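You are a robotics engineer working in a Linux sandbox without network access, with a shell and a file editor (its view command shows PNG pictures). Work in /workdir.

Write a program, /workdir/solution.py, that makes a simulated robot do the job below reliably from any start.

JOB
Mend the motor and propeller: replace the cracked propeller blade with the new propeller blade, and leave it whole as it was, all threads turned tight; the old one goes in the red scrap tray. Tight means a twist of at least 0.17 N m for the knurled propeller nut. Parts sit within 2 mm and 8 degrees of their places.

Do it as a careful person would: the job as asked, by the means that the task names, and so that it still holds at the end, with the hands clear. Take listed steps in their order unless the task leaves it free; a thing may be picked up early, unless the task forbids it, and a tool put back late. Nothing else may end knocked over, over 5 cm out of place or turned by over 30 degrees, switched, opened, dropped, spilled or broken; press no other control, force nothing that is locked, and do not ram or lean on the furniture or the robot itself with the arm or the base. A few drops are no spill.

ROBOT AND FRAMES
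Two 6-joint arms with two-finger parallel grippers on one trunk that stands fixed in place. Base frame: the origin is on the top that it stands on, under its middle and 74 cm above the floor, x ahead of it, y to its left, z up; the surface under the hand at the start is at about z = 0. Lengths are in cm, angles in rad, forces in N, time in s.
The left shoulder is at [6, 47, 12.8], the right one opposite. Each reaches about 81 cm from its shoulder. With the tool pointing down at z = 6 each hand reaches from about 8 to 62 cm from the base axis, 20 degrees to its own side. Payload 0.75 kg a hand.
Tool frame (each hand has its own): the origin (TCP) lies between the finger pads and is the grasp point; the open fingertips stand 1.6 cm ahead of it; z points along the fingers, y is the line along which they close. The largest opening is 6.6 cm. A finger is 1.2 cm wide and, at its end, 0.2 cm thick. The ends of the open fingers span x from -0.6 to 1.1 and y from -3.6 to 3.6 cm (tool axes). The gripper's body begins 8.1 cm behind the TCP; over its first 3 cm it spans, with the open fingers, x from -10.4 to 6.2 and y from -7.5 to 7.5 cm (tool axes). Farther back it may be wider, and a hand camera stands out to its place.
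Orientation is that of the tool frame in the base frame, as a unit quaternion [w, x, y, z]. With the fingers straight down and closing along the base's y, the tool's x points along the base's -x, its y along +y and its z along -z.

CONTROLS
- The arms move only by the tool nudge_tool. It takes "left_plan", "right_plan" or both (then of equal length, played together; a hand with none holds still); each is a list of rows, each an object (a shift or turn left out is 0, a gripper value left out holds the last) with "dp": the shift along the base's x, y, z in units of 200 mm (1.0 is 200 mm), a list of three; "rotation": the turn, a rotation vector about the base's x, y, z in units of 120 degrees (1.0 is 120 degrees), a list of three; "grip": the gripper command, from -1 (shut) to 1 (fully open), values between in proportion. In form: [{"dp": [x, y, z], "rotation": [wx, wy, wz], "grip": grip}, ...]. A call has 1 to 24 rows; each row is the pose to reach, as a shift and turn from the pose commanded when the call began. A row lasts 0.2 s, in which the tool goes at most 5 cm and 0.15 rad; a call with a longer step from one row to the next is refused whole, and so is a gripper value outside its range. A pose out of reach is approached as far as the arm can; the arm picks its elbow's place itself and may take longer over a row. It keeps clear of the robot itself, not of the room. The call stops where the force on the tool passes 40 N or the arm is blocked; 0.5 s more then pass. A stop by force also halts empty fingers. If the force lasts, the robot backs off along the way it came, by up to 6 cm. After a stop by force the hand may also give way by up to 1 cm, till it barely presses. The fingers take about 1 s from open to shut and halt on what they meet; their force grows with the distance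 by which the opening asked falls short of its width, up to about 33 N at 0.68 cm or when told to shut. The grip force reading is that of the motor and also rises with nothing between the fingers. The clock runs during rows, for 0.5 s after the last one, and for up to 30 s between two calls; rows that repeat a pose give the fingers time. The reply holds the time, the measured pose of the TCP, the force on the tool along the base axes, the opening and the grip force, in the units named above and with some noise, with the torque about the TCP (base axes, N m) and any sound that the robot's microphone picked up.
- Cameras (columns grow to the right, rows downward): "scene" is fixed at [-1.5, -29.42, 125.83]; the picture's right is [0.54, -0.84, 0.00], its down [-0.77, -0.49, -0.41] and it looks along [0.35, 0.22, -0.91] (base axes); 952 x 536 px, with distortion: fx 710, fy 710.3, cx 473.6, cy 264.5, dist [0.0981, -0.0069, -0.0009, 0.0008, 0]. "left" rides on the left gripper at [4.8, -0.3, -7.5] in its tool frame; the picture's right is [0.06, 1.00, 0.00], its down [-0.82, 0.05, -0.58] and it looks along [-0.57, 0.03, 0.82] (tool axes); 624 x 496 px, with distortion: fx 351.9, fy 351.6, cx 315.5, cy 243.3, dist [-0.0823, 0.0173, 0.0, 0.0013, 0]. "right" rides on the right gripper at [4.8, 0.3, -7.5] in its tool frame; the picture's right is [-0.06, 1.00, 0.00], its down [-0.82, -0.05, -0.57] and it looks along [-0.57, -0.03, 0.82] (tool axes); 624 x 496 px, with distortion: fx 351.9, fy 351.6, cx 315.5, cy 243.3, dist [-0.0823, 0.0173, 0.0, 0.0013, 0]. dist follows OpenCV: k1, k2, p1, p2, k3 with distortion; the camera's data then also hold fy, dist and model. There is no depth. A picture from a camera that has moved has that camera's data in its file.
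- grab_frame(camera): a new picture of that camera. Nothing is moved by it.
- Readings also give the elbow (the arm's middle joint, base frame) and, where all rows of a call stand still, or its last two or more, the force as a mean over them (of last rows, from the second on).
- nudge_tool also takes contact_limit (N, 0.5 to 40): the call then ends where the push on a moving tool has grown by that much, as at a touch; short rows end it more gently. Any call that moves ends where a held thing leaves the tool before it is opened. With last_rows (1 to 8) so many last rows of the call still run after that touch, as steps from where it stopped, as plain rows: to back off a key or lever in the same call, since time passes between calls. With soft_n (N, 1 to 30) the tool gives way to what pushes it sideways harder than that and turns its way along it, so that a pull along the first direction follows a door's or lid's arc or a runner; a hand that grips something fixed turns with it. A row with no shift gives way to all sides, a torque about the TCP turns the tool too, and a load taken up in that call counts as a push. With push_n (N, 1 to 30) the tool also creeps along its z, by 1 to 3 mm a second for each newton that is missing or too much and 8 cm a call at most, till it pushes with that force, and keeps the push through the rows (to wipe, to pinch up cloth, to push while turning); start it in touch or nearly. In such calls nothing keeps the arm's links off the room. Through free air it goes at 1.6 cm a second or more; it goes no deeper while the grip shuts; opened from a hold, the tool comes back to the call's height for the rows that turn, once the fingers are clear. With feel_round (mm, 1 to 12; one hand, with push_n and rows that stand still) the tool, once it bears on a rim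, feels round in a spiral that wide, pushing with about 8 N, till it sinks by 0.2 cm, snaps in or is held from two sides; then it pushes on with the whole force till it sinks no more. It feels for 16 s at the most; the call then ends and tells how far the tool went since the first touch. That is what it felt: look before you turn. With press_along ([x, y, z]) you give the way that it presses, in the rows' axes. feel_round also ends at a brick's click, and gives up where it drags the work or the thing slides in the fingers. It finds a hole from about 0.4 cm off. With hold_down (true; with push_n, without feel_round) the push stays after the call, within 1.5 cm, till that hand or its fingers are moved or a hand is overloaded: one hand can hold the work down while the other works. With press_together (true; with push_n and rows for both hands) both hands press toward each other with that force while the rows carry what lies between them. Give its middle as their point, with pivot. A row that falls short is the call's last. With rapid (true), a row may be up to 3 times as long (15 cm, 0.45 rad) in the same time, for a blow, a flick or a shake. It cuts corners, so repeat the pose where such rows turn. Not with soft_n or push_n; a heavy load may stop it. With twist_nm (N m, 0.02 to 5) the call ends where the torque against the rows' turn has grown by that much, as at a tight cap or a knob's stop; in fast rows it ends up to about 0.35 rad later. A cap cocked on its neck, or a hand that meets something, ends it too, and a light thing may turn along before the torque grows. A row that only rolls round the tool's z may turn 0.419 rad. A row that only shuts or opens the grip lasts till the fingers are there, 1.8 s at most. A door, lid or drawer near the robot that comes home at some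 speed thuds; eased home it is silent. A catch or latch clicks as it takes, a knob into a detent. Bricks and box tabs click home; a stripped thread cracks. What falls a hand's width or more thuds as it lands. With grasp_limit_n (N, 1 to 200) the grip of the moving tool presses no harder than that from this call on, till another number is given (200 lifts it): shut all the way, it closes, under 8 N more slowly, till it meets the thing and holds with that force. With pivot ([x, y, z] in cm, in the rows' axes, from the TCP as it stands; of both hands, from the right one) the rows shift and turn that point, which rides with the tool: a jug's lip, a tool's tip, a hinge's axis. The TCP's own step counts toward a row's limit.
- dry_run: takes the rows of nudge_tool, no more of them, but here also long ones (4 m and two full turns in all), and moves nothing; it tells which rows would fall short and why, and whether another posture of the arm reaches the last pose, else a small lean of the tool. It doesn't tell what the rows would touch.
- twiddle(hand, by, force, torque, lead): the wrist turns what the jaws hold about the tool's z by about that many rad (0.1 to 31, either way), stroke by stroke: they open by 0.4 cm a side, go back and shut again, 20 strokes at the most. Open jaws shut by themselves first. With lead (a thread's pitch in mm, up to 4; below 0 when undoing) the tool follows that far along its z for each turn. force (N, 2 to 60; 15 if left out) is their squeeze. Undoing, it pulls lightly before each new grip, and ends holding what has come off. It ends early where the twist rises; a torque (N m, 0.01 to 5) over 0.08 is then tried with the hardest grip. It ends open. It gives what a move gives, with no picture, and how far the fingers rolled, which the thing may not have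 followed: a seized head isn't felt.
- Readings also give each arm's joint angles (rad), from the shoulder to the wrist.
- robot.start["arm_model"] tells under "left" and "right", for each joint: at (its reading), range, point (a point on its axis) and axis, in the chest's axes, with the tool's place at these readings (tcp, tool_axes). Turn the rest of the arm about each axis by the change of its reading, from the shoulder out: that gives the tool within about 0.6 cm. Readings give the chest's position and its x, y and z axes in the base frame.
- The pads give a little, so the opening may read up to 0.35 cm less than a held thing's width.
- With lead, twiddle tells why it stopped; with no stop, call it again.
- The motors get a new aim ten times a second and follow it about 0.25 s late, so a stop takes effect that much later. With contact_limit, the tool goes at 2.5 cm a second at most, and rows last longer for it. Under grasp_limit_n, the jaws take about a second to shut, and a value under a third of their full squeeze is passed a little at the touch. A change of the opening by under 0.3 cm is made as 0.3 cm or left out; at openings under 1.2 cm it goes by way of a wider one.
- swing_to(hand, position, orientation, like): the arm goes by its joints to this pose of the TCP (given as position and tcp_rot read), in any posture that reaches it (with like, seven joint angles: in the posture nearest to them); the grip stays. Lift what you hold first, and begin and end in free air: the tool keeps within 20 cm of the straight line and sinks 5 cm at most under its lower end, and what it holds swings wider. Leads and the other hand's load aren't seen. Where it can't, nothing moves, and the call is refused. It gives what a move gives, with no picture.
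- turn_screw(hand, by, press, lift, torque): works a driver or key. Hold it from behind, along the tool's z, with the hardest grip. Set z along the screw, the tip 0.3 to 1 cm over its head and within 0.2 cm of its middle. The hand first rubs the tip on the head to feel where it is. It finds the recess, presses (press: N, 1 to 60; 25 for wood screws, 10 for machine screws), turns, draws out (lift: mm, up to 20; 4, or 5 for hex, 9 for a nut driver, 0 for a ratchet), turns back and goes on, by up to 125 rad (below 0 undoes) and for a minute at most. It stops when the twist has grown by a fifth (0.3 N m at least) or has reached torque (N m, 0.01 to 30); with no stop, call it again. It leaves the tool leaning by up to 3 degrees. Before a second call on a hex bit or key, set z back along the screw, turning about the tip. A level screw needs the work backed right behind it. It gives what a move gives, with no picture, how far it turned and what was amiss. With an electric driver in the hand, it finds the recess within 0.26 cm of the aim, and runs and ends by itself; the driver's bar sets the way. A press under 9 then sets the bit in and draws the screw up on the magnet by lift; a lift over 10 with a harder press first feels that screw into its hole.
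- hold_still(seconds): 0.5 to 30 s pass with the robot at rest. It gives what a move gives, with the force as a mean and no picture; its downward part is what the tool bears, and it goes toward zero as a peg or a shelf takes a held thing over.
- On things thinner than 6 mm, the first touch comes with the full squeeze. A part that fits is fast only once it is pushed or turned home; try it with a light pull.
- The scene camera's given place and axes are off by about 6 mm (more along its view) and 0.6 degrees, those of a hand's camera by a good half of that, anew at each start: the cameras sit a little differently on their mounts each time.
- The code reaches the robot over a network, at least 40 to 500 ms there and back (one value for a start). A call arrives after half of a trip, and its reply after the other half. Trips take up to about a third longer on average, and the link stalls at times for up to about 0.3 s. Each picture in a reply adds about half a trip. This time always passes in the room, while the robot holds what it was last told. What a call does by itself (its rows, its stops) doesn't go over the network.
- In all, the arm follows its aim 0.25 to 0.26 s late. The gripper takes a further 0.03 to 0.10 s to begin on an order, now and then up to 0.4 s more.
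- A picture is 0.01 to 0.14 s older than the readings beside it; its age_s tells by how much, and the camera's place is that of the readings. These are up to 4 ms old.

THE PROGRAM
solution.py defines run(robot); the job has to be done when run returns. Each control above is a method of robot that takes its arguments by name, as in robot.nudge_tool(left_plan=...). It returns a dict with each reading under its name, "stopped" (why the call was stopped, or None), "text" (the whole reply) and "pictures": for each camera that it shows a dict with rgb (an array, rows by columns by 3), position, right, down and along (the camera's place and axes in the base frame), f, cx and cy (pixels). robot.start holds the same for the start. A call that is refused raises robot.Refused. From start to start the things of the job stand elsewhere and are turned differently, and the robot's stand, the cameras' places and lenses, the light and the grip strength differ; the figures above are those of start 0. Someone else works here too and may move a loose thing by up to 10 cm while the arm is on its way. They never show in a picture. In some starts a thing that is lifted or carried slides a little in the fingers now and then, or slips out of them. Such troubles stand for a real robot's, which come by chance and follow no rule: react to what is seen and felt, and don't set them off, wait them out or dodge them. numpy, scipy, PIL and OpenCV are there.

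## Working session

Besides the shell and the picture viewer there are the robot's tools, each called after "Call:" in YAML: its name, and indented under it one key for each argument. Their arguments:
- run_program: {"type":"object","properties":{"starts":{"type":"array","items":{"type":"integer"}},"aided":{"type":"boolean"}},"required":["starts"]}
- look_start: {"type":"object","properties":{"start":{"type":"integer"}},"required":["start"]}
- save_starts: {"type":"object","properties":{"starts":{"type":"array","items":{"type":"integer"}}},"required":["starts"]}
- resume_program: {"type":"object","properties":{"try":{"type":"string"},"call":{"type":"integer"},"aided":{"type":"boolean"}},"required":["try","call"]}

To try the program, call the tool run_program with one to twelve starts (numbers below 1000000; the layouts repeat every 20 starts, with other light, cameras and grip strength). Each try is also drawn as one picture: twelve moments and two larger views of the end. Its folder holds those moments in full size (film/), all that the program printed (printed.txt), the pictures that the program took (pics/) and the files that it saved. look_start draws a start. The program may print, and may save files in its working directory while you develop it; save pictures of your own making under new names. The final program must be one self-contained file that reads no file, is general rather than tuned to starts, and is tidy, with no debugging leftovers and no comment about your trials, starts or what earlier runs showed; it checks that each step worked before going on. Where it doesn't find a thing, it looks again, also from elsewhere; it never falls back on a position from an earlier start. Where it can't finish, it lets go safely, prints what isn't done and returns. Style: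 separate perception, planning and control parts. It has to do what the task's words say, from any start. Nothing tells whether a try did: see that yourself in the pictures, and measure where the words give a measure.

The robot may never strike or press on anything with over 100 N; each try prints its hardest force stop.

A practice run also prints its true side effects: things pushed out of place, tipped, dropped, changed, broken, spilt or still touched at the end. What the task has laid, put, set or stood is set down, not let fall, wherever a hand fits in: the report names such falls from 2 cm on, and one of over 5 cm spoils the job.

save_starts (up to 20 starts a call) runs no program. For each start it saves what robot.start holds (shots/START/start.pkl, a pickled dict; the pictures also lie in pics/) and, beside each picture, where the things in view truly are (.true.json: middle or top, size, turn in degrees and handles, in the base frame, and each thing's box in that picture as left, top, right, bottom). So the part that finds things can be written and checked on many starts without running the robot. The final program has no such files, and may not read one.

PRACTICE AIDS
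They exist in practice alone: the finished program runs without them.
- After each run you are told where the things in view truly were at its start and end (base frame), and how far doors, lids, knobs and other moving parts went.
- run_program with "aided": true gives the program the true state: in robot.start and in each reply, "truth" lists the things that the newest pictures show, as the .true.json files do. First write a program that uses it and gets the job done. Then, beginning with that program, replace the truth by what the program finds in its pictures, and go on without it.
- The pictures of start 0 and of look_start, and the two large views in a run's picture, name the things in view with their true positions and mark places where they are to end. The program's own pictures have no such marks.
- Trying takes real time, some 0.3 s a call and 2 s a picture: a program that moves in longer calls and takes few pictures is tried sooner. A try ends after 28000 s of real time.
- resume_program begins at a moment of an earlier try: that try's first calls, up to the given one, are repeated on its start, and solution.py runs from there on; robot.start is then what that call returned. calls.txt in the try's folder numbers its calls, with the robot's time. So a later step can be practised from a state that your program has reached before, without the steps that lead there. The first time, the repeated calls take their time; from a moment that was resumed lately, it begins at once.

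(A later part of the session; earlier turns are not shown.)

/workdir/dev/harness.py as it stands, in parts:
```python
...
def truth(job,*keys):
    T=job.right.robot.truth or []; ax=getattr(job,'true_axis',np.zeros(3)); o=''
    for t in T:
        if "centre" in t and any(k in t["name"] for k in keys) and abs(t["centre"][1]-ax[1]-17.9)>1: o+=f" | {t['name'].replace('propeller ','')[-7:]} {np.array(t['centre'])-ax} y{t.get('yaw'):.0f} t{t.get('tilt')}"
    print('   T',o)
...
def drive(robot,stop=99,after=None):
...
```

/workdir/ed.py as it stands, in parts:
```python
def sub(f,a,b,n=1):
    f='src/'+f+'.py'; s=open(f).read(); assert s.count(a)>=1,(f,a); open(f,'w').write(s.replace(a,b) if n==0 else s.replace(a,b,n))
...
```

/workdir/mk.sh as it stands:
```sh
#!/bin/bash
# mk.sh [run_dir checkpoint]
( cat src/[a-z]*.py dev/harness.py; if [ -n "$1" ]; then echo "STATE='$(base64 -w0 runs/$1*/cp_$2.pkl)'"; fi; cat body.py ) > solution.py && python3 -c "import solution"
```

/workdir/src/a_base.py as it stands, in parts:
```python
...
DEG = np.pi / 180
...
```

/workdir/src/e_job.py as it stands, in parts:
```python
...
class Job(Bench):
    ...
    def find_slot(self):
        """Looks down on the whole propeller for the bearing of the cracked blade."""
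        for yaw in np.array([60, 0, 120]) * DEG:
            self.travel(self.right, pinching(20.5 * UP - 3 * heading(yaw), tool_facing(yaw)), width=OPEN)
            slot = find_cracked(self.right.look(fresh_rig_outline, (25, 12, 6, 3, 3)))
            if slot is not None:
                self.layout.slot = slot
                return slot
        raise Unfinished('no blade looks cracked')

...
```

```bash
cd /workdir; cat src/b1_pic.py src/b2_rig.py
```

```text
# ---------------------------------------------------------------------------
# Perception: pictures, colours and edges
# ---------------------------------------------------------------------------
class Picture:
    """A picture with its lens and the camera's pose."""

    def __init__(self, shot):
        self.rgb = shot['rgb'].astype(np.float32)
        self.focal = np.array([shot['f'], shot.get('fy', shot['f'])])
        self.centre = np.array([shot['cx'], shot['cy']])
        self.dist = np.array(shot.get('dist', np.zeros(5)), float)
        axes = Rotation.from_matrix(np.array([shot['right'], shot['down'], shot['along']]).T).as_matrix()
        self.camera = Pose(np.array(shot['position'], float), axes)
        smooth = cv2.GaussianBlur(self.rgb, (0, 0), 0.8) + 2
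        red, blue = np.log(smooth[..., 0] / smooth[..., 1]), np.log(smooth[..., 2] / smooth[..., 1])
        brown = (abs(red - 0.265) < 0.185) & (abs(blue + 0.275) < 0.175) & (abs(smooth.max(2) - 112) < 53)
        self.clear = np.ones(self.rgb.shape[:2], bool)
        self.brown = np.median(smooth[brown], 0) if brown.sum() > 500 else np.array([120.0, 96.0, 72.0])

    def tone(self, colours):
        """Redness, blueness and lightness, all as log ratios to the board's brown."""
        ratio = np.log((colours + 2) / self.brown)
        return np.array([ratio[..., 0] - ratio[..., 1], ratio[..., 2] - ratio[..., 1], ratio[..., 1]])

    def pixels(self, seen):
        """Pixels of points that are given in the camera's axes."""
        depth = np.maximum(seen[..., 2], 1e-3)
        x, y = seen[..., 0] / depth, seen[..., 1] / depth
        k1, k2, p1, p2, k3 = self.dist
        r2 = np.minimum(x * x + y * y, 2.0)
        gain = 1 + r2 * (k1 + r2 * (k2 + r2 * k3))
        return np.stack([x * gain + 2 * p1 * x * y + p2 * (r2 + 2 * x * x),
                         y * gain + 2 * p2 * x * y + p1 * (r2 + 2 * y * y)], -1) * self.focal + self.centre

    def project(self, points):
        return self.pixels((points - self.camera.p) @ self.camera.R)

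    def hide(self, points):
        """Takes what lies behind the convex body with these corners out of view."""
        seen = self.camera.inverse().carry(points)
        if seen[:, 2].min() > 1:
            hull = cv2.convexHull(np.round(self.pixels(seen)).astype(np.int32))
            self.clear = cv2.fillConvexPoly(self.clear.astype(np.uint8), hull, 0) > 0

    def shows(self, pixels, margin=2):
        size = np.array(self.rgb.shape[1::-1]) - 1
        column, row = np.moveaxis(np.clip(pixels + 0.5, 0, size).astype(int), -1, 0)
        return np.all((pixels > margin) & (pixels < size - margin), -1) & self.clear[row, column]

    def colours(self, pixels):
        pixels = pixels.astype(np.float32)
        return cv2.remap(self.rgb, pixels[..., 0], pixels[..., 1], cv2.INTER_LINEAR, borderMode=cv2.BORDER_REPLICATE)

    def plan_view(self, middle, half, cell):
        """A level square round `middle` as the picture shows it: its points, their tones and which are in view."""
        steps = np.arange(-half, half + cell / 2, cell)
        points = middle + np.stack(np.meshgrid(steps, steps, [0.0]), -1)[:, :, 0]
        pixels = self.project(points)
        return points, self.tone(self.colours(pixels)), self.shows(pixels)

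    def seek(self, pixels, normals, reach, test):
        """Along each outward normal, the distance to the edge that `test` likes best, and how much it does."""
        steps = np.arange(-np.ceil(reach) - 4, np.ceil(reach) + 5)
        line = pixels[:, None] + normals[:, None] * steps[:, None]
        beside = normals[:, None, ::-1] * [1, -1]
        profile = sum(self.colours(line + k * beside) for k in (-1, 0, 1)) / 3
        sums, at = np.cumsum(np.pad(profile, ((0, 0), (1, 0), (0, 0))), 1), np.arange(4, len(steps) - 4)
        inner, outer = (sums[:, at] - sums[:, at - 3]) / 3, (sums[:, at + 4] - sums[:, at + 1]) / 3
        liking = test(self.tone(inner), self.tone(outer)) * self.shows(line[:, at], 4)
        contrast = np.linalg.norm(np.log((inner + 10) / (outer + 10)), axis=2)
        best = np.argmax(liking * contrast ** 0.5 * (1 - 0.3 * (steps[at] / (reach + 1)) ** 2), 1)
        offset = steps[at][best]
        for _ in range(2):
            near = self.colours(pixels[:, None] + normals[:, None] * (offset[:, None] + np.arange(-3.5, 3.6, 0.5))[..., None])
            inner, outer = near[:, :3].mean(1), near[:, -3:].mean(1)
            share = ((near[:, 3:-3].mean(1) - outer) * (inner - outer)).sum(1) / (((inner - outer) ** 2).sum(1) + 1e-3)
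            offset = offset + np.clip((share - 0.5) * 4.5, -1.5, 1.5)
        return offset, liking[np.arange(len(pixels)), best]


def is_bare(tone):
    """Board or table."""
    return ramp(np.hypot(tone[0], tone[1]), 0.22, 0.14) * ramp(tone[2], -0.9, -0.65)


def is_board(tone):
    return is_bare(tone) * ramp(tone[2], 0.6, 0.45)


def is_blue(tone):
    return ramp(tone[1] - tone[0], 0.5, 0.75)


def is_grey(tone):
    return ramp(tone[1] - tone[0], 0.1, 0.22) * ramp(tone[1] - tone[0], 0.8, 0.6)


def is_white(tone):
    return is_grey(tone) * ramp(tone[2], -0.1, 0.25)


def is_steel(tone):
    return np.maximum(is_grey(tone), ramp(tone[2], 0.3, 0.6) * ramp(np.hypot(tone[0], tone[1]), 0.5, 0.4))


def is_orange(tone):
    return ramp(tone[0], 0.25, 0.45) * ramp(tone[0] + tone[1], 0.6, 0.4)


def is_red(tone):
    return ramp(tone[0], 0.25, 0.4) * ramp(tone[0] + tone[1], 0.35, 0.55)


def is_brass(tone):
    return ramp(tone[1], -0.2, -0.4) * ramp(tone[0], 0.4, 0.25)


def is_yellow(tone):
    return ramp(tone[1], -0.15, -0.4) * ramp(tone[0], 0.25, 0.1) * ramp(tone[2], 0.0, 0.25)


def edge_of(colour):
    return lambda inner, outer: colour(inner) * (1 - colour(outer))


def any_edge(inner, outer):
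    return ramp(np.linalg.norm(inner - outer, axis=0), 0.04, 0.2)


def darker_edge(inner, outer):
    return ramp(outer[2] - inner[2], 0.05, 0.3)


def lighter_edge(inner, outer):
    return darker_edge(outer, inner)


def red_edge(inner, outer):
    return is_red(inner) * ramp(inner[0] + inner[2] - outer[0] - outer[2], 0.2, 0.6)


def board_edge(inner, outer):
    return is_board(inner) * ramp(outer[2] - inner[2], 0.15, 0.28) * ramp(np.hypot(*(outer - inner)[:2]), 0.2, 0.13)


def stand_edge(inner, outer):
    return is_blue(inner) * is_board(outer)


def finger_edge(inner, outer):
    return ramp(inner[2], -0.35, -0.6) * ramp(outer[2] - inner[2], 0.25, 0.5)


def along(corners, spacing, spare=0.0):
    """Points and directions along a line of corners that runs anticlockwise as the camera sees it."""
    corners = np.asarray(corners, float)
    sides = np.diff(corners, axis=0)
    ends = np.r_[0, np.cumsum(np.linalg.norm(sides, axis=1))]
    at = np.arange(spacing / 2, ends[-1], spacing)
    side = np.searchsorted(ends, at, 'right') - 1
    keep = (at - ends[side] >= spare) & (ends[side + 1] - at >= spare)
    return (corners[side] + unit(sides)[side] * (at - ends[side])[:, None])[keep], unit(sides)[side][keep]


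def oblong(length, width, z, x=0.0):
    return np.array([[x + i * length / 2, j * width / 2, z] for i, j in ((-1, -1), (1, -1), (1, 1), (-1, 1), (-1, -1))])


def circle(radius, z, count=48):
    angles = np.linspace(0, 2 * np.pi, count + 1)
    return np.c_[radius * np.cos(angles), radius * np.sin(angles), np.full(count + 1, z)]


def silhouette(profile, eye, spacing):
    """The outline of a convex turned body, given as (radius, z) pairs, as it looks from `eye`."""
    cloud = np.vstack([circle(radius, z, 72)[:-1] for radius, z in profile])
    ahead = unit(cloud.mean(0) - eye)
    right = unit(np.cross(ahead, [0.6, 0.8, 0.01]) if abs(ahead[2]) > 0.7 else np.cross(ahead, UP))
    flat = (cloud - eye) @ np.array([right, np.cross(right, ahead)]).T / ((cloud - eye) @ ahead)[:, None]
    hull = cv2.convexHull(flat.astype(np.float32), returnPoints=False)[:, 0]
    return along(cloud[np.r_[hull, hull[0]]], spacing)


def fit_outline(picture, outline, camera, unknowns, reaches):
    """Lays a model's outline on the picture's edges.

    camera(x) is the camera's pose in the model's frame, with x in standard deviations from what is
    expected; outline(eye) lists the edges as (points, directions, test).
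    Returns x, its covariance and, for each edge, the share of its points in view that agree with the picture.
    """
    x, spread = np.zeros(unknowns), np.eye(unknowns)
    for reach in reaches:
        eye, axes = camera(x)
        found, counts = [], []
        for index, (points, directions, test) in enumerate(outline(eye)):
            seen = (points - eye) @ axes
            pixels = picture.pixels(seen)
            normals = unit(picture.pixels(seen + 1e-3 * directions @ axes) - pixels)[:, ::-1] * [-1, 1]
            use = (seen[:, 2] > 2) & picture.shows(pixels, 4 - reach / 2)
            counts.append(use.sum())
            if use.any():
                offset, liking = picture.seek(pixels[use], normals[use], reach, test)
                edge = pixels[use] + normals[use] * offset[:, None]
                found.append(np.c_[points[use], edge, normals[use], np.full(len(edge), index)][liking > 0.3])
        found = np.vstack(found + [np.zeros((0, 8))])
        if len(found) < 8:
            return np.zeros(unknowns), np.eye(unknowns), np.zeros(len(counts))

        def misfit(x):
            eye, axes = camera(x)
            return ((picture.pixels((found[:, :3] - eye) @ axes) - found[:, 3:5]) * found[:, 5:7]).sum(1)

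        scale = reach / 6
        for _ in range(5):
            error = misfit(x)
            slope = np.array([misfit(x + 1e-3 * step) - error for step in np.eye(unknowns)]).T / 1e-3
            weight = 1 / (1 + (error / scale) ** 2) / (2 * scale) ** 2
            spread = np.linalg.inv(slope.T @ (weight[:, None] * slope) + np.eye(unknowns))
            x = x - spread @ (slope.T @ (weight * error) + x)
    agreeing = np.bincount(found[abs(misfit(x)) < 1.0, 7].astype(int), minlength=len(counts))
    return x, spread, agreeing / np.maximum(counts, 1)


# ---------------------------------------------------------------------------
# Perception: the hand cameras and the rig
# ---------------------------------------------------------------------------
def given_mount(side):
    """The hand camera's pose in the tool frame as the robot gives it."""
    sign = 1 if side == 'left' else -1
    ahead = unit(np.array([-0.574, 0.035 * sign, 0.818]))
    right = unit(np.cross(np.cross(ahead, [0.06 * sign, 0.998, 0.0]), ahead))
    return Pose(np.array([4.8, -0.3 * sign, -7.5]), np.array([right, np.cross(ahead, right), ahead]).T)


def find_mount(picture, side, width):
    """The camera's true seat on the hand, from the outline of the open fingers."""
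    edges = []
    for sign in (1, -1):
        points, directions = along(FINGER * [1, sign, 1] + [0, sign * width / 2, 0], 0.15, 0.2)
        use = points[:, 2] > np.where(points[:, 0] > 0.5, -0.9, -2.1)
        edges.append((points[use], -sign * directions[use], finger_edge))
    place, axes = given_mount(side)
    camera = lambda x: Pose(place + 0.3 * x[:3], turn(0.25 * DEG * x[3:]) @ axes)
    x, _, agreeing = fit_outline(picture, lambda eye: edges, camera, 6, (35, 20, 8, 4, 3))
    return camera(x) if agreeing.min() > 0.5 else None


def finger_bodies(width):
    """Corners, in the tool frame, of two bodies that hold all that the camera sees of the fingers."""
    corners = np.vstack([FINGER, FINGER[1:3] + [0, 0.2, 0], [[-1.6, 1.3, -2.9], [1.6, 4.5, -2.5], [-1.5, 6, -3]]])
    return [(corners + [0, width / 2, 0]) * [1, sign, 1] for sign in (1, -1)]


def rig_bodies(slot, top):
    """Corners of the bodies that hold the stand, the motor and the blades on it."""
    blades = [level(np.zeros(3), slot + angle * DEG).carry(np.vstack([oblong(10, 2.4, z, 7) for z in (8.6, 9.9)]))
              for angle in (0, 120, 240)]
    return [np.vstack([oblong(10, 12, z) for z in (BOARD_TOP, 3.2)]), np.vstack([circle(2.6, z, 12) for z in (3, top)])] + blades


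def rig_outline(eye):
    points, directions = along(oblong(9.72, 11.72, 3.17), 0.2, 0.5)
    far = ((eye - points) * np.cross(directions, UP)).sum(1) < -0.3
    return [(*along(oblong(33.92, 56.0, BOARD_TOP, 4.0), 0.7, 0.5), board_edge), (points[far], directions[far], stand_edge)]


def fresh_rig_outline(eye):
    """The rig before any work, with the spinner in its place."""
    points, directions = silhouette(SPINNER.profile, eye - SPINNER.seat * UP, 0.3)
    return rig_outline(eye) + [(points + SPINNER.seat * UP, directions, edge_of(is_orange))]


def bell_outline(eye):
    """The rig with the black band between the motor bell's red rings, as it looks from the side."""
    edges = []
    for z, sense in ((5.3, -1), (7.0, 1)):
        points, directions = along(circle(2.1, z), 0.15)
        near = (unit(points * [1, 1, 0]) * unit((eye - points) * [1, 1, 0])).sum(1) > 0.3
        edges.append((points[near], sense * directions[near], red_edge))
    points, directions = silhouette(((2.1, 5.45), (2.1, 6.85)), eye, 0.1)
    upright = abs(directions[:, 2]) > 0.9
    return rig_outline(eye) + edges + [(points[upright], directions[upright], darker_edge)]


def ring_mean(values, inner, outer, cell):
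    """For each cell of a plan view, the mean of the values in a ring round it."""
    steps = np.arange(-int(outer / cell), int(outer / cell) + 1) * cell
    radius = np.hypot(*np.meshgrid(steps, steps))
    ring = ((radius >= inner) & (radius <= outer)).astype(np.float32)
    return cv2.filter2D(values.astype(np.float32), -1, ring / ring.sum(), borderType=cv2.BORDER_CONSTANT)


def find_rig(picture, middle, half):
    """Roughly where the motor's axis is: an orange spinner above a blue stand."""
    points, tone, shown = picture.plan_view(at_height(middle, 12.5), half, 0.25)
    orange = ring_mean(is_orange(tone) * shown, 0, 2.6, 0.25)
    _, tone, shown = picture.plan_view(at_height(middle, 3.2), half, 0.25)
    score = orange * ramp(ring_mean(is_blue(tone) * shown, 3.0, 5.5, 0.25), 0.0, 0.25)
    return at_height(points.reshape(-1, 3)[score.argmax()], 0) if score.max() > 0.3 else None


def find_blades(picture):
    """The bearings of the rotor's three blades, from their yellow tips, or None."""
    bearings, fan = np.arange(360) * DEG, np.array([heading(angle) for angle in np.arange(360) * DEG])
    pixels = picture.project(np.linspace(10.6, 11.2, 5)[:, None, None] * fan + 9.4 * UP)
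    yellow = (is_yellow(picture.tone(picture.colours(pixels))) * picture.shows(pixels)).mean(0)
    tips = np.convolve(np.tile(yellow.reshape(3, 120).sum(0), 3), np.hanning(9), 'same')[120:240]
    return bearings[tips.argmax()::120] if tips.max() > 3 else None


def find_cracked(picture):
    """The bearing of the rotor blade that shows white cracks, or None."""
    streaks, blades = {}, find_blades(picture)
    if blades is None:
        return None
    for angle in blades:
        foil = np.stack(np.meshgrid(np.arange(3.5, 9.8, 0.04), np.arange(-0.6, 0.6, 0.04), [9.5]), -1)[:, :, 0]
        pixels = picture.project(foil @ yawed(angle).T)
        light = picture.tone(picture.colours(pixels))[2].astype(np.float32)
        thin = cv2.morphologyEx(light, cv2.MORPH_TOPHAT, np.ones((1, 13)))
        streaks[wrapped(angle)] = ((thin > 0.25) * picture.shows(pixels)).mean()
    cracked, other = sorted(streaks, key=streaks.get, reverse=True)[:2]
    return cracked if streaks[cracked] > 0.02 + 2 * streaks[other] else None
```

```bash
cd /workdir; cat src/b3_things.py src/b4_plan.py; cat ed.py cl.py tr.py v.py dv.py
```

```text
# ---------------------------------------------------------------------------
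# Perception: the things
# ---------------------------------------------------------------------------
def ring(inner, outer):
    return np.vstack([circle(radius, 0, 36)[:-1] for radius in np.linspace(inner, outer, 4)])


class Disc:
    """A turned part; its origin is the middle of its foot.

    seat is the foot's height on the motor, profile its (radius, height) pairs, bite the fingertips' height on it.
    """
    origin = 0.0
    least = 0.45
    yaws = [0.0]
    leeway = (0.3, 0.3, 0.03, 0.2, 0.2, 0.01)

    def __init__(self, name, colour, seat, profile, bore, bite, width):
        self.name, self.colour, self.seat, self.profile = name, colour, seat, profile
        self.bore, self.bite, self.width = bore, bite, width
        self.radius, self.height = profile[0][0], profile[-1][1]
        self.opening = min(self.width + 2.0, OPEN)
        self.face = min(self.height, 2.0)
        self.marks = [(ring(bore + 0.12, self.radius - 0.15), colour), (ring(self.radius + 0.4, self.radius + 1.0), is_bare)]
        if bore:
            self.marks.append((ring(0, bore - 0.2), lambda tone: 1 - 0.7 * colour(tone)))
        self.body = np.vstack([circle(self.radius, self.height, 12), [[0, 0, self.height]]])

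    def outline(self, eye):
        spacing = 0.08 * self.radius
        edges = [silhouette(self.profile, eye, spacing)]
        if self.bore:
            edges.append(along(circle(self.bore, self.height), 0.1))
        return [(*edge, any_edge) for edge in edges]

    def grasp(self, pose, yaw, dip):
        return pinching(pose.p + self.bite * UP, tool_facing(yaw, dip))


class Knob(Disc):
    """A part that is held on the tool's axis, so that a roll of the wrist turns it in place."""

    def grasp(self, pose, yaw, dip=90 * DEG):
        return Pose(pose.p + (self.bite + PINCH[2]) * UP, tool_facing(yaw, dip))


class Blade:
    """A propeller blade; its origin is the upper end of the hole in its root, x points to the tip."""
    SHAPE = ((1.2, 0.55), (2.3, 0.73), (4.5, 1.09), (6.9, 1.0), (8.4, 0.9), (9.15, 0.78), (10.15, 0.3))
    origin = 0.87
    height = 1.0
    width = 1.03
    face = 0.5
    least = 0.25
    yaws = np.arange(0, 360, 4) * DEG
    leeway = (0.3, 0.3, 0.03, 0.2, 0.5, 3)
    opening = 2.8

    def __init__(self, name):
        self.name = name
        side = np.array([[x, -y, -0.36] for x, y in self.SHAPE])
        self.shape = np.vstack([side, side[::-1] * [1, -1, 1]])
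        self.body = along(np.vstack([[-0.6, -0.55, 0], self.shape * [1, 1, 0], [-0.6, 0.55, 0]]), 1.0)[0]
        strip = lambda start, end, *sides: np.array([[x, y, 0] for x in np.linspace(start, end, 24) for y in sides])
        self.marks = [(strip(-0.3, 8.7, -0.3, 0.3), is_grey), (strip(9.3, 9.9, -0.2, 0.2), is_yellow),
                      (np.vstack([strip(0, 10, -1.8, 1.8), strip(-1.5, -1.0, 0), strip(10.7, 11.2, 0)]), is_bare)]

    @staticmethod
    def root_outline(eye):
        return [(*along(oblong(1.75, 1.1, 0, 0.275), 0.1, 0.15), any_edge),
                (*along(oblong(0.42, 0.42, 0), 0.05, 0.1), any_edge)]

    def outline(self, eye):
        tip = self.shape[self.shape[:, 0] >= self.SHAPE[-3][0]]
        points, directions = along(self.shape, 0.25)
        foil = (points[:, 0] > 2) & (points[:, 0] < tip[0, 0] - 0.2)
        return self.root_outline(eye) + [(points[foil], directions[foil], darker_edge),
                                         (*along(np.vstack([tip, tip[:1]]), 0.15, 0.1), edge_of(is_yellow))]

    @staticmethod
    def grasp(pose, out, below, dip):
        return pinching(pose.p + out * heading(pose.yaw) - below * UP, tool_facing(pose.yaw, dip))


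class Tray:
    """The scrap tray; its origin is the middle of its foot, x runs along it."""
    name = 'scrap tray'
    LENGTH, WIDTH, FLOOR = 14.5, 8.5, 0.4
    origin = 0.0
    face = 2.2
    least = 0.55
    yaws = np.arange(0, 180, 4) * DEG
    leeway = (0.5, 0.5, 0.03, 0.2, 0.2, 4)

    def __init__(self):
        rim = lambda extra: along(oblong(self.LENGTH + 2 * extra, self.WIDTH + 2 * extra, self.face), 0.5)[0]
        self.body = rim(0)
        self.marks = [(np.vstack([rim(-0.5), rim(-1.2)]), is_red), (rim(0.9), lambda tone: 1 - is_red(tone))]

    def outline(self, eye):
        points, directions = along(oblong(self.LENGTH, self.WIDTH, self.face), 0.3, 1.0)
        far = ((eye - points) * np.cross(directions, UP)).sum(1) < 0.5
        return [(points[far], directions[far], edge_of(is_red))]


SPINNER = Knob('spinner', is_orange, 10.85, ((2.47, 0), (2.47, 0.8), (2.4, 1.6), (2.22, 2.4), (1.95, 3.1), (1.63, 3.7),
                                             (1.26, 4.2), (0.88, 4.6), (0.55, 4.85), (0.05, 5.0)), 0, 0.5, 4.9)
NUT = Knob('nut', is_steel, 12.0, ((1.23, 0), (1.23, 1.1)), 0.455, 0.15, 2.35)
WASHER = Disc('washer', is_brass, 11.4, ((0.88, 0), (0.88, 0.6)), 0.45, 0.1, 1.6)
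BACK_PLATE = Disc('back plate', is_white, 10.5, ((2.5, 0), (2.5, 0.4), (2.1, 0.9)), 0.42, 0.0, 4.88)
HUB_PLATE = Disc('hub plate', is_blue, 9.8, ((2.2, 0), (2.2, 0.7)), 0.44, 0.2, 4.28)
OLD_BLADE, NEW_BLADE, TRAY = Blade('cracked blade'), Blade('new blade'), Tray()


def spot(picture, thing, middle, half, foot=BOARD_TOP):
    """The pose within ±half of `middle` where the picture's colours match the thing best, and how well (0 to 1)."""
    size = max(np.linalg.norm(points[:, :2], axis=1).max() for points, _ in thing.marks)
    cell = np.clip(size / 14, 0.1, 0.25)
    reach = int(size / cell) + 1
    points, tone, shown = picture.plan_view(at_height(middle, foot + thing.face), half + reach * cell, cell)
    shown = shown.astype(np.float32)
    layers = [(colour(tone) * shown).astype(np.float32) for _, colour in thing.marks]
    best = 0, None
    for yaw in thing.yaws:
        score = 1
        for (marks, _), layer in zip(thing.marks, layers):
            columns, rows = np.round((marks @ yawed(yaw).T)[:, :2] / cell).astype(int).T + reach
            kernel = np.zeros((2 * reach + 1,) * 2, np.float32)
            np.add.at(kernel, (rows, columns), 1 / len(marks))
            mean = lambda values: cv2.filter2D(values, -1, kernel)[reach:-reach, reach:-reach]
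            seen = mean(shown)
            score = score * mean(layer) / np.maximum(seen, 0.6) * (0.9 + 0.1 * seen)
        if score.max() > best[0]:
            place = points[reach:-reach, reach:-reach].reshape(-1, 3)[score.argmax()]
            best = score.max(), level(at_height(place, foot + thing.origin), yaw)
    return best


def covered(picture, part, pose):
    """The share of a turned part's top, at this pose, that has its colour."""
    pixels = picture.project(pose.carry(ring(part.bore + 0.15, part.radius - 0.15) + part.face * UP))[None]
    shown = picture.shows(pixels)
    return (part.colour(picture.tone(picture.colours(pixels))) * shown).sum() / max(shown.sum(), 30)


def locate(picture, outline, pose, span, yaw_span=0.0):
    """The level shift and turn of `pose`, within ±span and ±yaw_span, at which the picture shows the outline best."""
    edges = outline(pose.inverse().carry(picture.camera.p))
    pixel = np.linalg.norm(picture.camera.p - pose.p) / picture.focal[0]
    size = max(np.abs(points[:, :2]).max() for points, _, _ in edges)
    grid = lambda span, step: np.linspace(-span, span, 2 * int(np.ceil(span / step)) + 1)
    shifts = np.stack(np.meshgrid(grid(span, 1.5 * pixel), grid(span, 1.5 * pixel), [0.0]), -1).reshape(-1, 3)
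    best = -1, pose
    for yaw in grid(yaw_span, 2 * pixel / size):
        R, score = yawed(yaw) @ pose.R, 0
        for points, directions, test in edges:
            points = pose.p + points @ R.T
            normals = unit(picture.project(points + 1e-3 * directions @ R.T) - picture.project(points))[:, ::-1] * [-1, 1]
            pixels = picture.project(points + shifts[:, None])
            inner, outer = (picture.tone(picture.colours(pixels + k * normals)) for k in (-1.5, 1.5))
            liking = test(inner, outer) * (1 + ramp(np.linalg.norm(inner - outer, axis=0), 0, 1))
            score = score + (liking * picture.shows(pixels)).sum(1) / np.sqrt(len(points))
        if score.max() > best[0]:
            best = score.max(), Pose(pose.p + shifts[score.argmax()], R)
    return best[1]


def fit_pose(picture, outline, pose, leeway, reaches=(4, 3, 2)):
    """A thing's pose from its outline, starting from `pose`; leeway is in cm and degrees, in the thing's axes."""
    leeway = np.array(leeway) * np.repeat([1, DEG], 3)
    moved = lambda x: pose @ Pose(leeway[:3] * x[:3], turn(leeway[3:] * x[3:]))
    x, _, agreeing = fit_outline(picture, outline, lambda x: moved(x).inverse() @ picture.camera, 6, reaches)
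    return moved(x), agreeing


def hub_outline(eye):
    """Rim, slot walls and pins; the origin lies on the axis at the hub's top, x runs along a slot."""
    rim = circle(2.15, -0.03, 180)
    edges = [along(rim[10:51], 0.15), along(rim[130:171], 0.15)]
    edges += [along([[0.37, 0.64, 0], [2.1, 0.64, 0]], 0.1, 0.15), along([[2.1, -0.64, 0], [0.37, -0.64, 0]], 0.1, 0.15)]
    pins = [along(circle(0.135, 0) + PIN * heading(k * 120 * DEG), 0.04) for k in range(3)]
    return [(*edge, any_edge) for edge in edges] + [(*edge, lighter_edge) for edge in pins]


def shaft_outline(eye):
    """The shaft's flat end; the origin is its middle."""
    return [(*along(circle(0.305, 0), 0.05), any_edge)]


# ---------------------------------------------------------------------------
# Planning
# ---------------------------------------------------------------------------
def hand_body(width):
    """Points, in the tool frame, on the outside of a hand with this opening."""
    fingers = [[x, side * (width / 2 + out), z] for side in (1, -1)
               for z, thickness, ends in ((1.6, 0.3, (-0.2, 0.9)), (0.0, 0.9, (-0.7, 1.2)), (-2.5, 2.0, (-1.6, 1.6)),
                                          (-6.0, 4.2, (-2.0, 2.0)))
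               for x in ends for out in (0, thickness)]
    palm = [[x, y, -8.1] for x in np.linspace(-11, 6.2, 8) for y in np.linspace(-7.5, 7.5, 7) if abs(y) < 4 or abs(x) < 4.5]
    return np.array(fingers + palm)


def best_of(options, merit, fit):
    """The option of the highest merit among those that are fit."""
    for option in sorted(options, key=merit, reverse=True):
        if fit(option):
            return option
    raise Unfinished('there is no room for the hand')


class Layout:
    """What stands where, and the places and ways that follow from it."""

    def __init__(self):
        self.slot = np.pi           # bearing of the blade that is to be replaced
        self.motor_top = SPINNER.seat + SPINNER.height
        self.places = {}            # poses of the things that lie on the board

    def obstacles(self, ignore=None):
        """Points on the upper outlines of all that stands on the board."""
        blades = [level(PIN * heading(angle) + 9.9 * UP, angle).carry(NEW_BLADE.body)
                  for angle in self.slot + np.array([0, 120, 240]) * DEG]
        rig = [along(oblong(10, 12, 3.2), 1.0)[0], circle(2.5, self.motor_top - 1.5, 12), [self.motor_top * UP]]
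        return np.vstack(rig + blades + [pose.carry(thing.body) for thing, pose in self.places.items() if thing is not ignore])

    def room(self, points, obstacles, above=0.8):
        """The least level distance from the points to an obstacle that they do not clear by `above`."""
        gaps = np.linalg.norm(points[:, None, :2] - obstacles[:, :2], axis=2)
        return np.where(points[:, None, 2] < obstacles[:, 2] + above, gaps, 99).min()

    def route(self, hand, goal, load):
        """The lowest pair of poses, over the hand and over the goal, between which the hand can swing."""
        obstacles, body = self.obstacles(), np.vstack([hand_body(hand.width), load])
        for height in np.arange(5, self.motor_top + 5):
            ends = [hand.within_reach(pose.shifted(max(height - pose.carry(PINCH)[2], 0) * UP)) for pose in (hand.pose, goal)]
            first, last = map(hand.posture_for, ends)
            way = (hand.pose_at(first + share * (last - first)) for share in np.linspace(0.05, 0.95, 19))
            if all(self.room(pose.carry(body), obstacles, 1.3) > 2.5 for pose in way):
                break
        return ends

    def grasp_for(self, hand, part, pose, yaw, dip):
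        """A grasp on a lying part with room for the fingers, turned as little as may be from this yaw."""
        obstacles, body = self.obstacles(part), hand_body(part.opening)
        merit = lambda turned: min(self.room(part.grasp(pose, yaw + turned, dip).carry(body), obstacles), 1.2) - 0.1 * abs(turned)
        turned = best_of(np.arange(-180, 180, 15) * DEG, merit,
                         lambda turned: hand.reaches(part.grasp(pose, yaw + turned, dip)))
        return yaw + turned

    def parking(self, hand, part, yaw, dip):
        """A free place for a part on the right of the motor; those that are needed last lie farthest off."""
        obstacles, body = self.obstacles(part), hand_body(part.opening)
        places = [level([x, y, BOARD_TOP]) for x in np.arange(BOARD[0] + part.radius + 1.5, 10)
                  for y in np.arange(part.radius + 1.5 - BOARD[2], -9)]

        def merit(pose):
            fingers = self.room(part.grasp(pose, yaw, dip).carry(body), obstacles)
            beside = self.room(pose.carry(part.body) - 3 * UP, obstacles)
            return min(fingers, beside - 0.5, 2.0) - 0.01 * np.linalg.norm(pose.p[:2] - [BOARD[0], -BOARD[2]])
        return best_of(places, merit, lambda pose: hand.reaches(part.grasp(pose, yaw, dip)))

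    def scrapping(self, hand, held):
        """The tool's pose at which the held blade lies in the tray."""
        tray, obstacles, body = self.places[TRAY], self.obstacles(), hand_body(OLD_BLADE.opening)
        tools = [tray @ level(np.zeros(3), end) @ level([shift - 4.8, side, TRAY.FLOOR + OLD_BLADE.origin], slant) @ held.inverse()
                 for end in (0, np.pi) for shift in (-0.6, 0, 0.6) for side in (-1, 0, 1) for slant in (-0.1, 0, 0.1)]

        def merit(tool):
            tool, leaning = hand.within_reach(tool), tool
            room = self.room(tool.carry(np.vstack([body, held.carry(OLD_BLADE.body)])), obstacles)
            return min(room, 1.3) - 3 * np.linalg.norm(turn_of(tool.R @ leaning.R.T)) - 0.01 * np.linalg.norm(tool.p - hand.shoulder)
        return hand.within_reach(best_of(tools, merit, lambda tool: hand.reaches(hand.within_reach(tool))))

    def hand_over(self, giver, given, taker, taken):
        """A pose for the new blade on the board that both hands reach; given and taken yield their grasps on it."""
        obstacles, body = self.obstacles(NEW_BLADE), hand_body(NEW_BLADE.opening)
        poses = [level([x, y, BOARD_TOP + NEW_BLADE.origin], yaw * DEG) for x in np.arange(-11.5, -6) for y in np.arange(-2, 12)
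                 for yaw in (-90, -80)]

        def merit(pose):
            points = np.vstack([given(pose).carry(body), taken(pose).carry(body), pose.carry(NEW_BLADE.body)])
            return min(self.room(points, obstacles), 2.0) - 0.02 * np.linalg.norm(pose.p[:2] - [-9.5, 3])
        return best_of(poses, merit, lambda pose: giver.reaches(given(pose), 0.15) and taker.reaches(taken(pose), 0.15))

    def stations(self, hand, guess):
        """Poses from which the hand's camera sees the board, those that show `guess` first."""
        views = []
        for yaw in (0, np.pi / 2, -np.pi / 2, np.pi):
            for x in np.arange(-16, 21, 6):
                for y in np.arange(-30, 31, 7.5):
                    views.append((np.array([x, y, 0]), yaw))
        order = lambda view: np.linalg.norm(view[0][:2] - guess[:2])
        used = []
        for place, yaw in sorted(views, key=order):
            pose = pinching(place - 4 * heading(yaw) + (self.motor_top + 3) * UP, tool_facing(yaw))
            if all(np.linalg.norm(place - other) > 8 for other in used) and hand.reaches(pose):
                used.append(place)
                yield pose


def sub(f,a,b,n=1):
    f='src/'+f+'.py'; s=open(f).read(); assert s.count(a)>=1,(f,a); open(f,'w').write(s.replace(a,b) if n==0 else s.replace(a,b,n))
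def rep(f,a,b,new):
    f='src/'+f+'.py'; s=open(f).read(); i=s.index(a); j=s.index(b,i+1) if b else len(s); open(f,'w').write(s[:i]+new+s[j:])
import pickle,sys,glob,numpy as np
d=glob.glob(f'runs/{sys.argv[1]}*')[0]; a,b=map(int,sys.argv[2].split('-')); side=sys.argv[3] if len(sys.argv)>3 else 'right'
with open(d+'/calls.pkl','rb') as f:
    while True:
        try: n,k,o,r=pickle.load(f)
        except EOFError: break
        if a<=n<=b: print(n,k[:5],o or '',f"t{r['t']:.0f}",r[side+'_position'],'q6',r[side+'_joint angles'][-1],'F',r[side+'_ft_force'],'M',r[side+'_moment'],'w',r[side+'_gripper_width'],r[side+'_grasp_force'],(r.get('stopped') or '')[:50])
exec(open('/workdir/dv.py').read())
run,st,a,b=sys.argv[1],sys.argv[2],*map(int,sys.argv[3].split('-')); keys=sys.argv[4:]
A=looks(run,st); ax=np.array([33,-6.5 if int(st)%20 in(1,3,11,18) else -1.5,0])
for n,m in A.items():
    if a<=n<=b:
        print(n,m['side'][0],''.join(f" | {t['name'].replace('propeller ','')[-9:]} {np.array(t['centre'])-ax} y{t.get('yaw'):.0f} t{t.get('tilt')}" for t in (m['truth'] or []) if 'centre' in t and any(k in t['name'] for k in keys) and np.linalg.norm((np.array(t['centre'])-ax)[:2])<12))
exec(open('/workdir/dv.py').read())
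import argparse
a=argparse.ArgumentParser();a.add_argument('run');a.add_argument('n',nargs='+');a.add_argument('-c',type=int,default=3);a.add_argument('-s',type=float,default=.7);a.add_argument('--crop');a.add_argument('-t',type=int)
a=a.parse_args()
ns=range(*map(int,a.n[0].split('-'))) if '-' in a.n[0] else list(map(int,a.n))
view(a.run,ns,a.t,a.c,a.s,[int(x) for x in a.crop.split(',')] if a.crop else None)
import sys,glob,pickle,json,os
os.chdir('/workdir')
for _f in sorted(glob.glob('src/[a-z]*.py')): exec(compile(open(_f).read(),_f,'exec'))
from mont import mont
from plot import plot
np.set_printoptions(suppress=True,linewidth=220,precision=2)
def draw(pic,edges,cam=None,im=None,col=(0,255,0),k=1):
    im=cv2.resize(pic.rgb[...,::-1].astype(np.uint8),None,fx=k,fy=k,interpolation=cv2.INTER_CUBIC) if im is None else im
    eye,ax=cam or pic.camera
    for e in edges:
        for u in pic.pixels((e[0]-eye)@ax):
            if np.all(np.abs(u)<5000): cv2.circle(im,tuple(np.round(((u+0.5)*k-0.5)*16).astype(int)),12,col,-1,cv2.LINE_AA,4)
    return im
def old(path,side):
    pic,rep,mnt,dp,dR=pickle.load(open(path,'rb')); P=Picture(pic); g=given_mount(side)
    Rr=P.R@g[1].T; pr=P.p-Rr@g[0]; Rt=dR@Rr
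    P.R=Rt@mnt[0]; P.p=pr+dp+Rt@mnt[1]-[33,-1.5,0]; return P
def free(P,outline=None,reaches=(25,12,6,3,3),s=(0.5,0.03)):
    p0,R0=P.p.copy(),P.R.copy()
    cam=lambda x:(p0+s[0]*x[:3],turn(s[1]*x[3:])@R0)
    x,C,a=fit_outline(P,outline or rig_outline,cam,6,reaches); P.p,P.R=cam(x); return x,C,a
def load(path):
    d=pickle.load(open(path,'rb')); P=object.__new__(Picture); P.__dict__.update(d); P.rgb=P.rgb.astype(np.float32); P.__dict__.setdefault('clear',np.ones(P.rgb.shape[:2],bool))
    if 'p' in d: P.camera=Pose(d['p'],d['R']); fingers(P)
    return P
def sheet(paths,cols=3,scale=1.0,crop=None,out='tmp/m.png'):
    ims=[]
    for f in paths:
        im=load(f).rgb[...,::-1].astype(np.uint8)
        if crop: im=im[crop[1]:crop[3],crop[0]:crop[2]]
        im=cv2.resize(np.ascontiguousarray(im),None,fx=scale,fy=scale,interpolation=cv2.INTER_CUBIC if scale>1 else cv2.INTER_AREA)
        cv2.putText(im,os.path.basename(f)[:-4],(4,14),cv2.FONT_HERSHEY_SIMPLEX,0.5,(0,255,0),1); ims.append(im)
    mont(ims,out,cols)
def planimg(P,mid,half,k=100,gamma=0.7,grid=0.5):
    pts,_,_=P.plan_view(np.array(mid,float),half,1/k); im=P.colours(P.project(pts))[::-1,:,::-1]; im=np.ascontiguousarray((255*(im/255)**gamma).astype(np.uint8))
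    n=im.shape[0]
    for g in np.arange(-20,20,grid):
        for h in np.arange(-20,20,grid):
            x=(g-mid[0]+half)*k;y=n-1-(h-mid[1]+half)*k
            if 0<=x<n and 0<=y<n: cv2.circle(im,(int(round(x)),int(round(y))),2 if g%1==0 and h%1==0 else 1,(0,0,255) if g==0 or h==0 else (0,255,0),-1)
    return im
def L(run,name): return load(glob.glob(f'runs/{run}*/{name}.pkl')[0])
def drawp(P,outline,pose,im=None,col=(0,255,0),k=2):
    cam=pose.inverse()@P.camera; return draw(P,outline(cam.p),cam,im,col,k)
def cropat(P,im,pt,h,k=2):
    u=((P.project(np.array(pt,float))+.5)*k).astype(int); im=np.pad(im,((h,h),(h,h),(0,0))); u=np.clip(u,0,np.array(im.shape[1::-1])-2*h); return np.ascontiguousarray(im[u[1]:u[1]+2*h,u[0]:u[0]+2*h])
def ypr(R): return Rotation.from_matrix(R).as_euler('ZYX',degrees=True)
def fingers(P):
    T=Pose(*P.tool)
    for s in (1,-1):
        pts=np.vstack([FINGER,FINGER[1:3]+[0,0.2,0],[[-1.6,1.3,-2.9],[1.6,4.5,-2.5],[-1.5,6,-3]]])
        P.hide(T.p+(pts*[1,s,1]+[0,s*P.width/2,0])@T.R.T)
def looks(run,start=None):
    d=glob.glob(f'runs/{run}_start{"*" if start is None else start}')[0]; out={}
    with open(d+'/looks.pkl','rb') as f:
        while True:
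            try: m=pickle.load(f)
            except EOFError: break
            m['dir']=d; out[m['n']]=m
    files=sorted([f for f in glob.glob(d+'/pics/*.png') if not os.path.basename(f).startswith('000')],key=lambda f:int(os.path.basename(f).split('_')[0]))
    for i,m in enumerate(out.values()): m['file']=files[m['k']-1] if 'k' in m else files[i+len(files)-len(out)]
    return out
def pic(m,hide=True):
    P=object.__new__(Picture); P.__dict__.update(m); P.camera=Pose(*m['camera'])
    P.rgb=cv2.imread(m['file'])[...,::-1].astype(np.float32); P.clear=np.ones(P.rgb.shape[:2],bool)
    if hide:
        for c in finger_bodies(m['width']): P.hide(Pose(*m['tool']).carry(c))
    return P
def view(run,ns,start=None,cols=3,scale=0.7,crop=None,fn=None):
    A=looks(run,start); ims=[]
    for n in (ns if not isinstance(ns,range) else [n for n in A if n in ns]):
        P=pic(A[n]); im=P.rgb[...,::-1].astype(np.uint8) if fn is None else fn(P)
        if crop: im=im[crop[1]:crop[3],crop[0]:crop[2]]
        im=cv2.resize(np.ascontiguousarray(im),None,fx=scale,fy=scale,interpolation=cv2.INTER_CUBIC if scale>1 else cv2.INTER_AREA)
        cv2.putText(im,str(n),(4,14),cv2.FONT_HERSHEY_SIMPLEX,0.5,(0,255,0),1); ims.append(im)
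    mont(ims,'tmp/m.png',cols)
```

```bash
cd /workdir; python3 - <<'E'
exec(open('ed.py').read())
sub('b2_rig',"streaks[cracked] > 0.02 + 2 * streaks[other]","streaks[cracked] > max(0.05, 1.6 * streaks[other])")
sub('e_job',"np.array([60, 0, 120]) * DEG","np.array([60, 45, 75, -60]) * DEG")
E
cat > body.py <<'E'
def run(robot):
    drive(robot,99,lambda job,k: truth(job,'ller blade','propeller hub','bell') if k in (10,13,16,21) else None)
E
./mk.sh; grep -n "def " ed.py; ls runs/044_start5 runs/044_start5/film | head -40
```

```text
1:def sub(f,a,b,n=1):
3:def rep(f,a,b,new):
runs/044_start5:
calls.pkl
calls.txt
cp_10.pkl
cp_11.pkl
cp_12.pkl
cp_9.pkl
film
film.png
looks.pkl
pics
printed.txt
solution.py

runs/044_start5/film:
00_0s.png
01_24s.png
02_51s.png
03_71s.png
04_98s.png
05_124s.png
06_156s.png
07_193s.png
08_242s.png
09_286s.png
10_353s.png
11_431s.png
```

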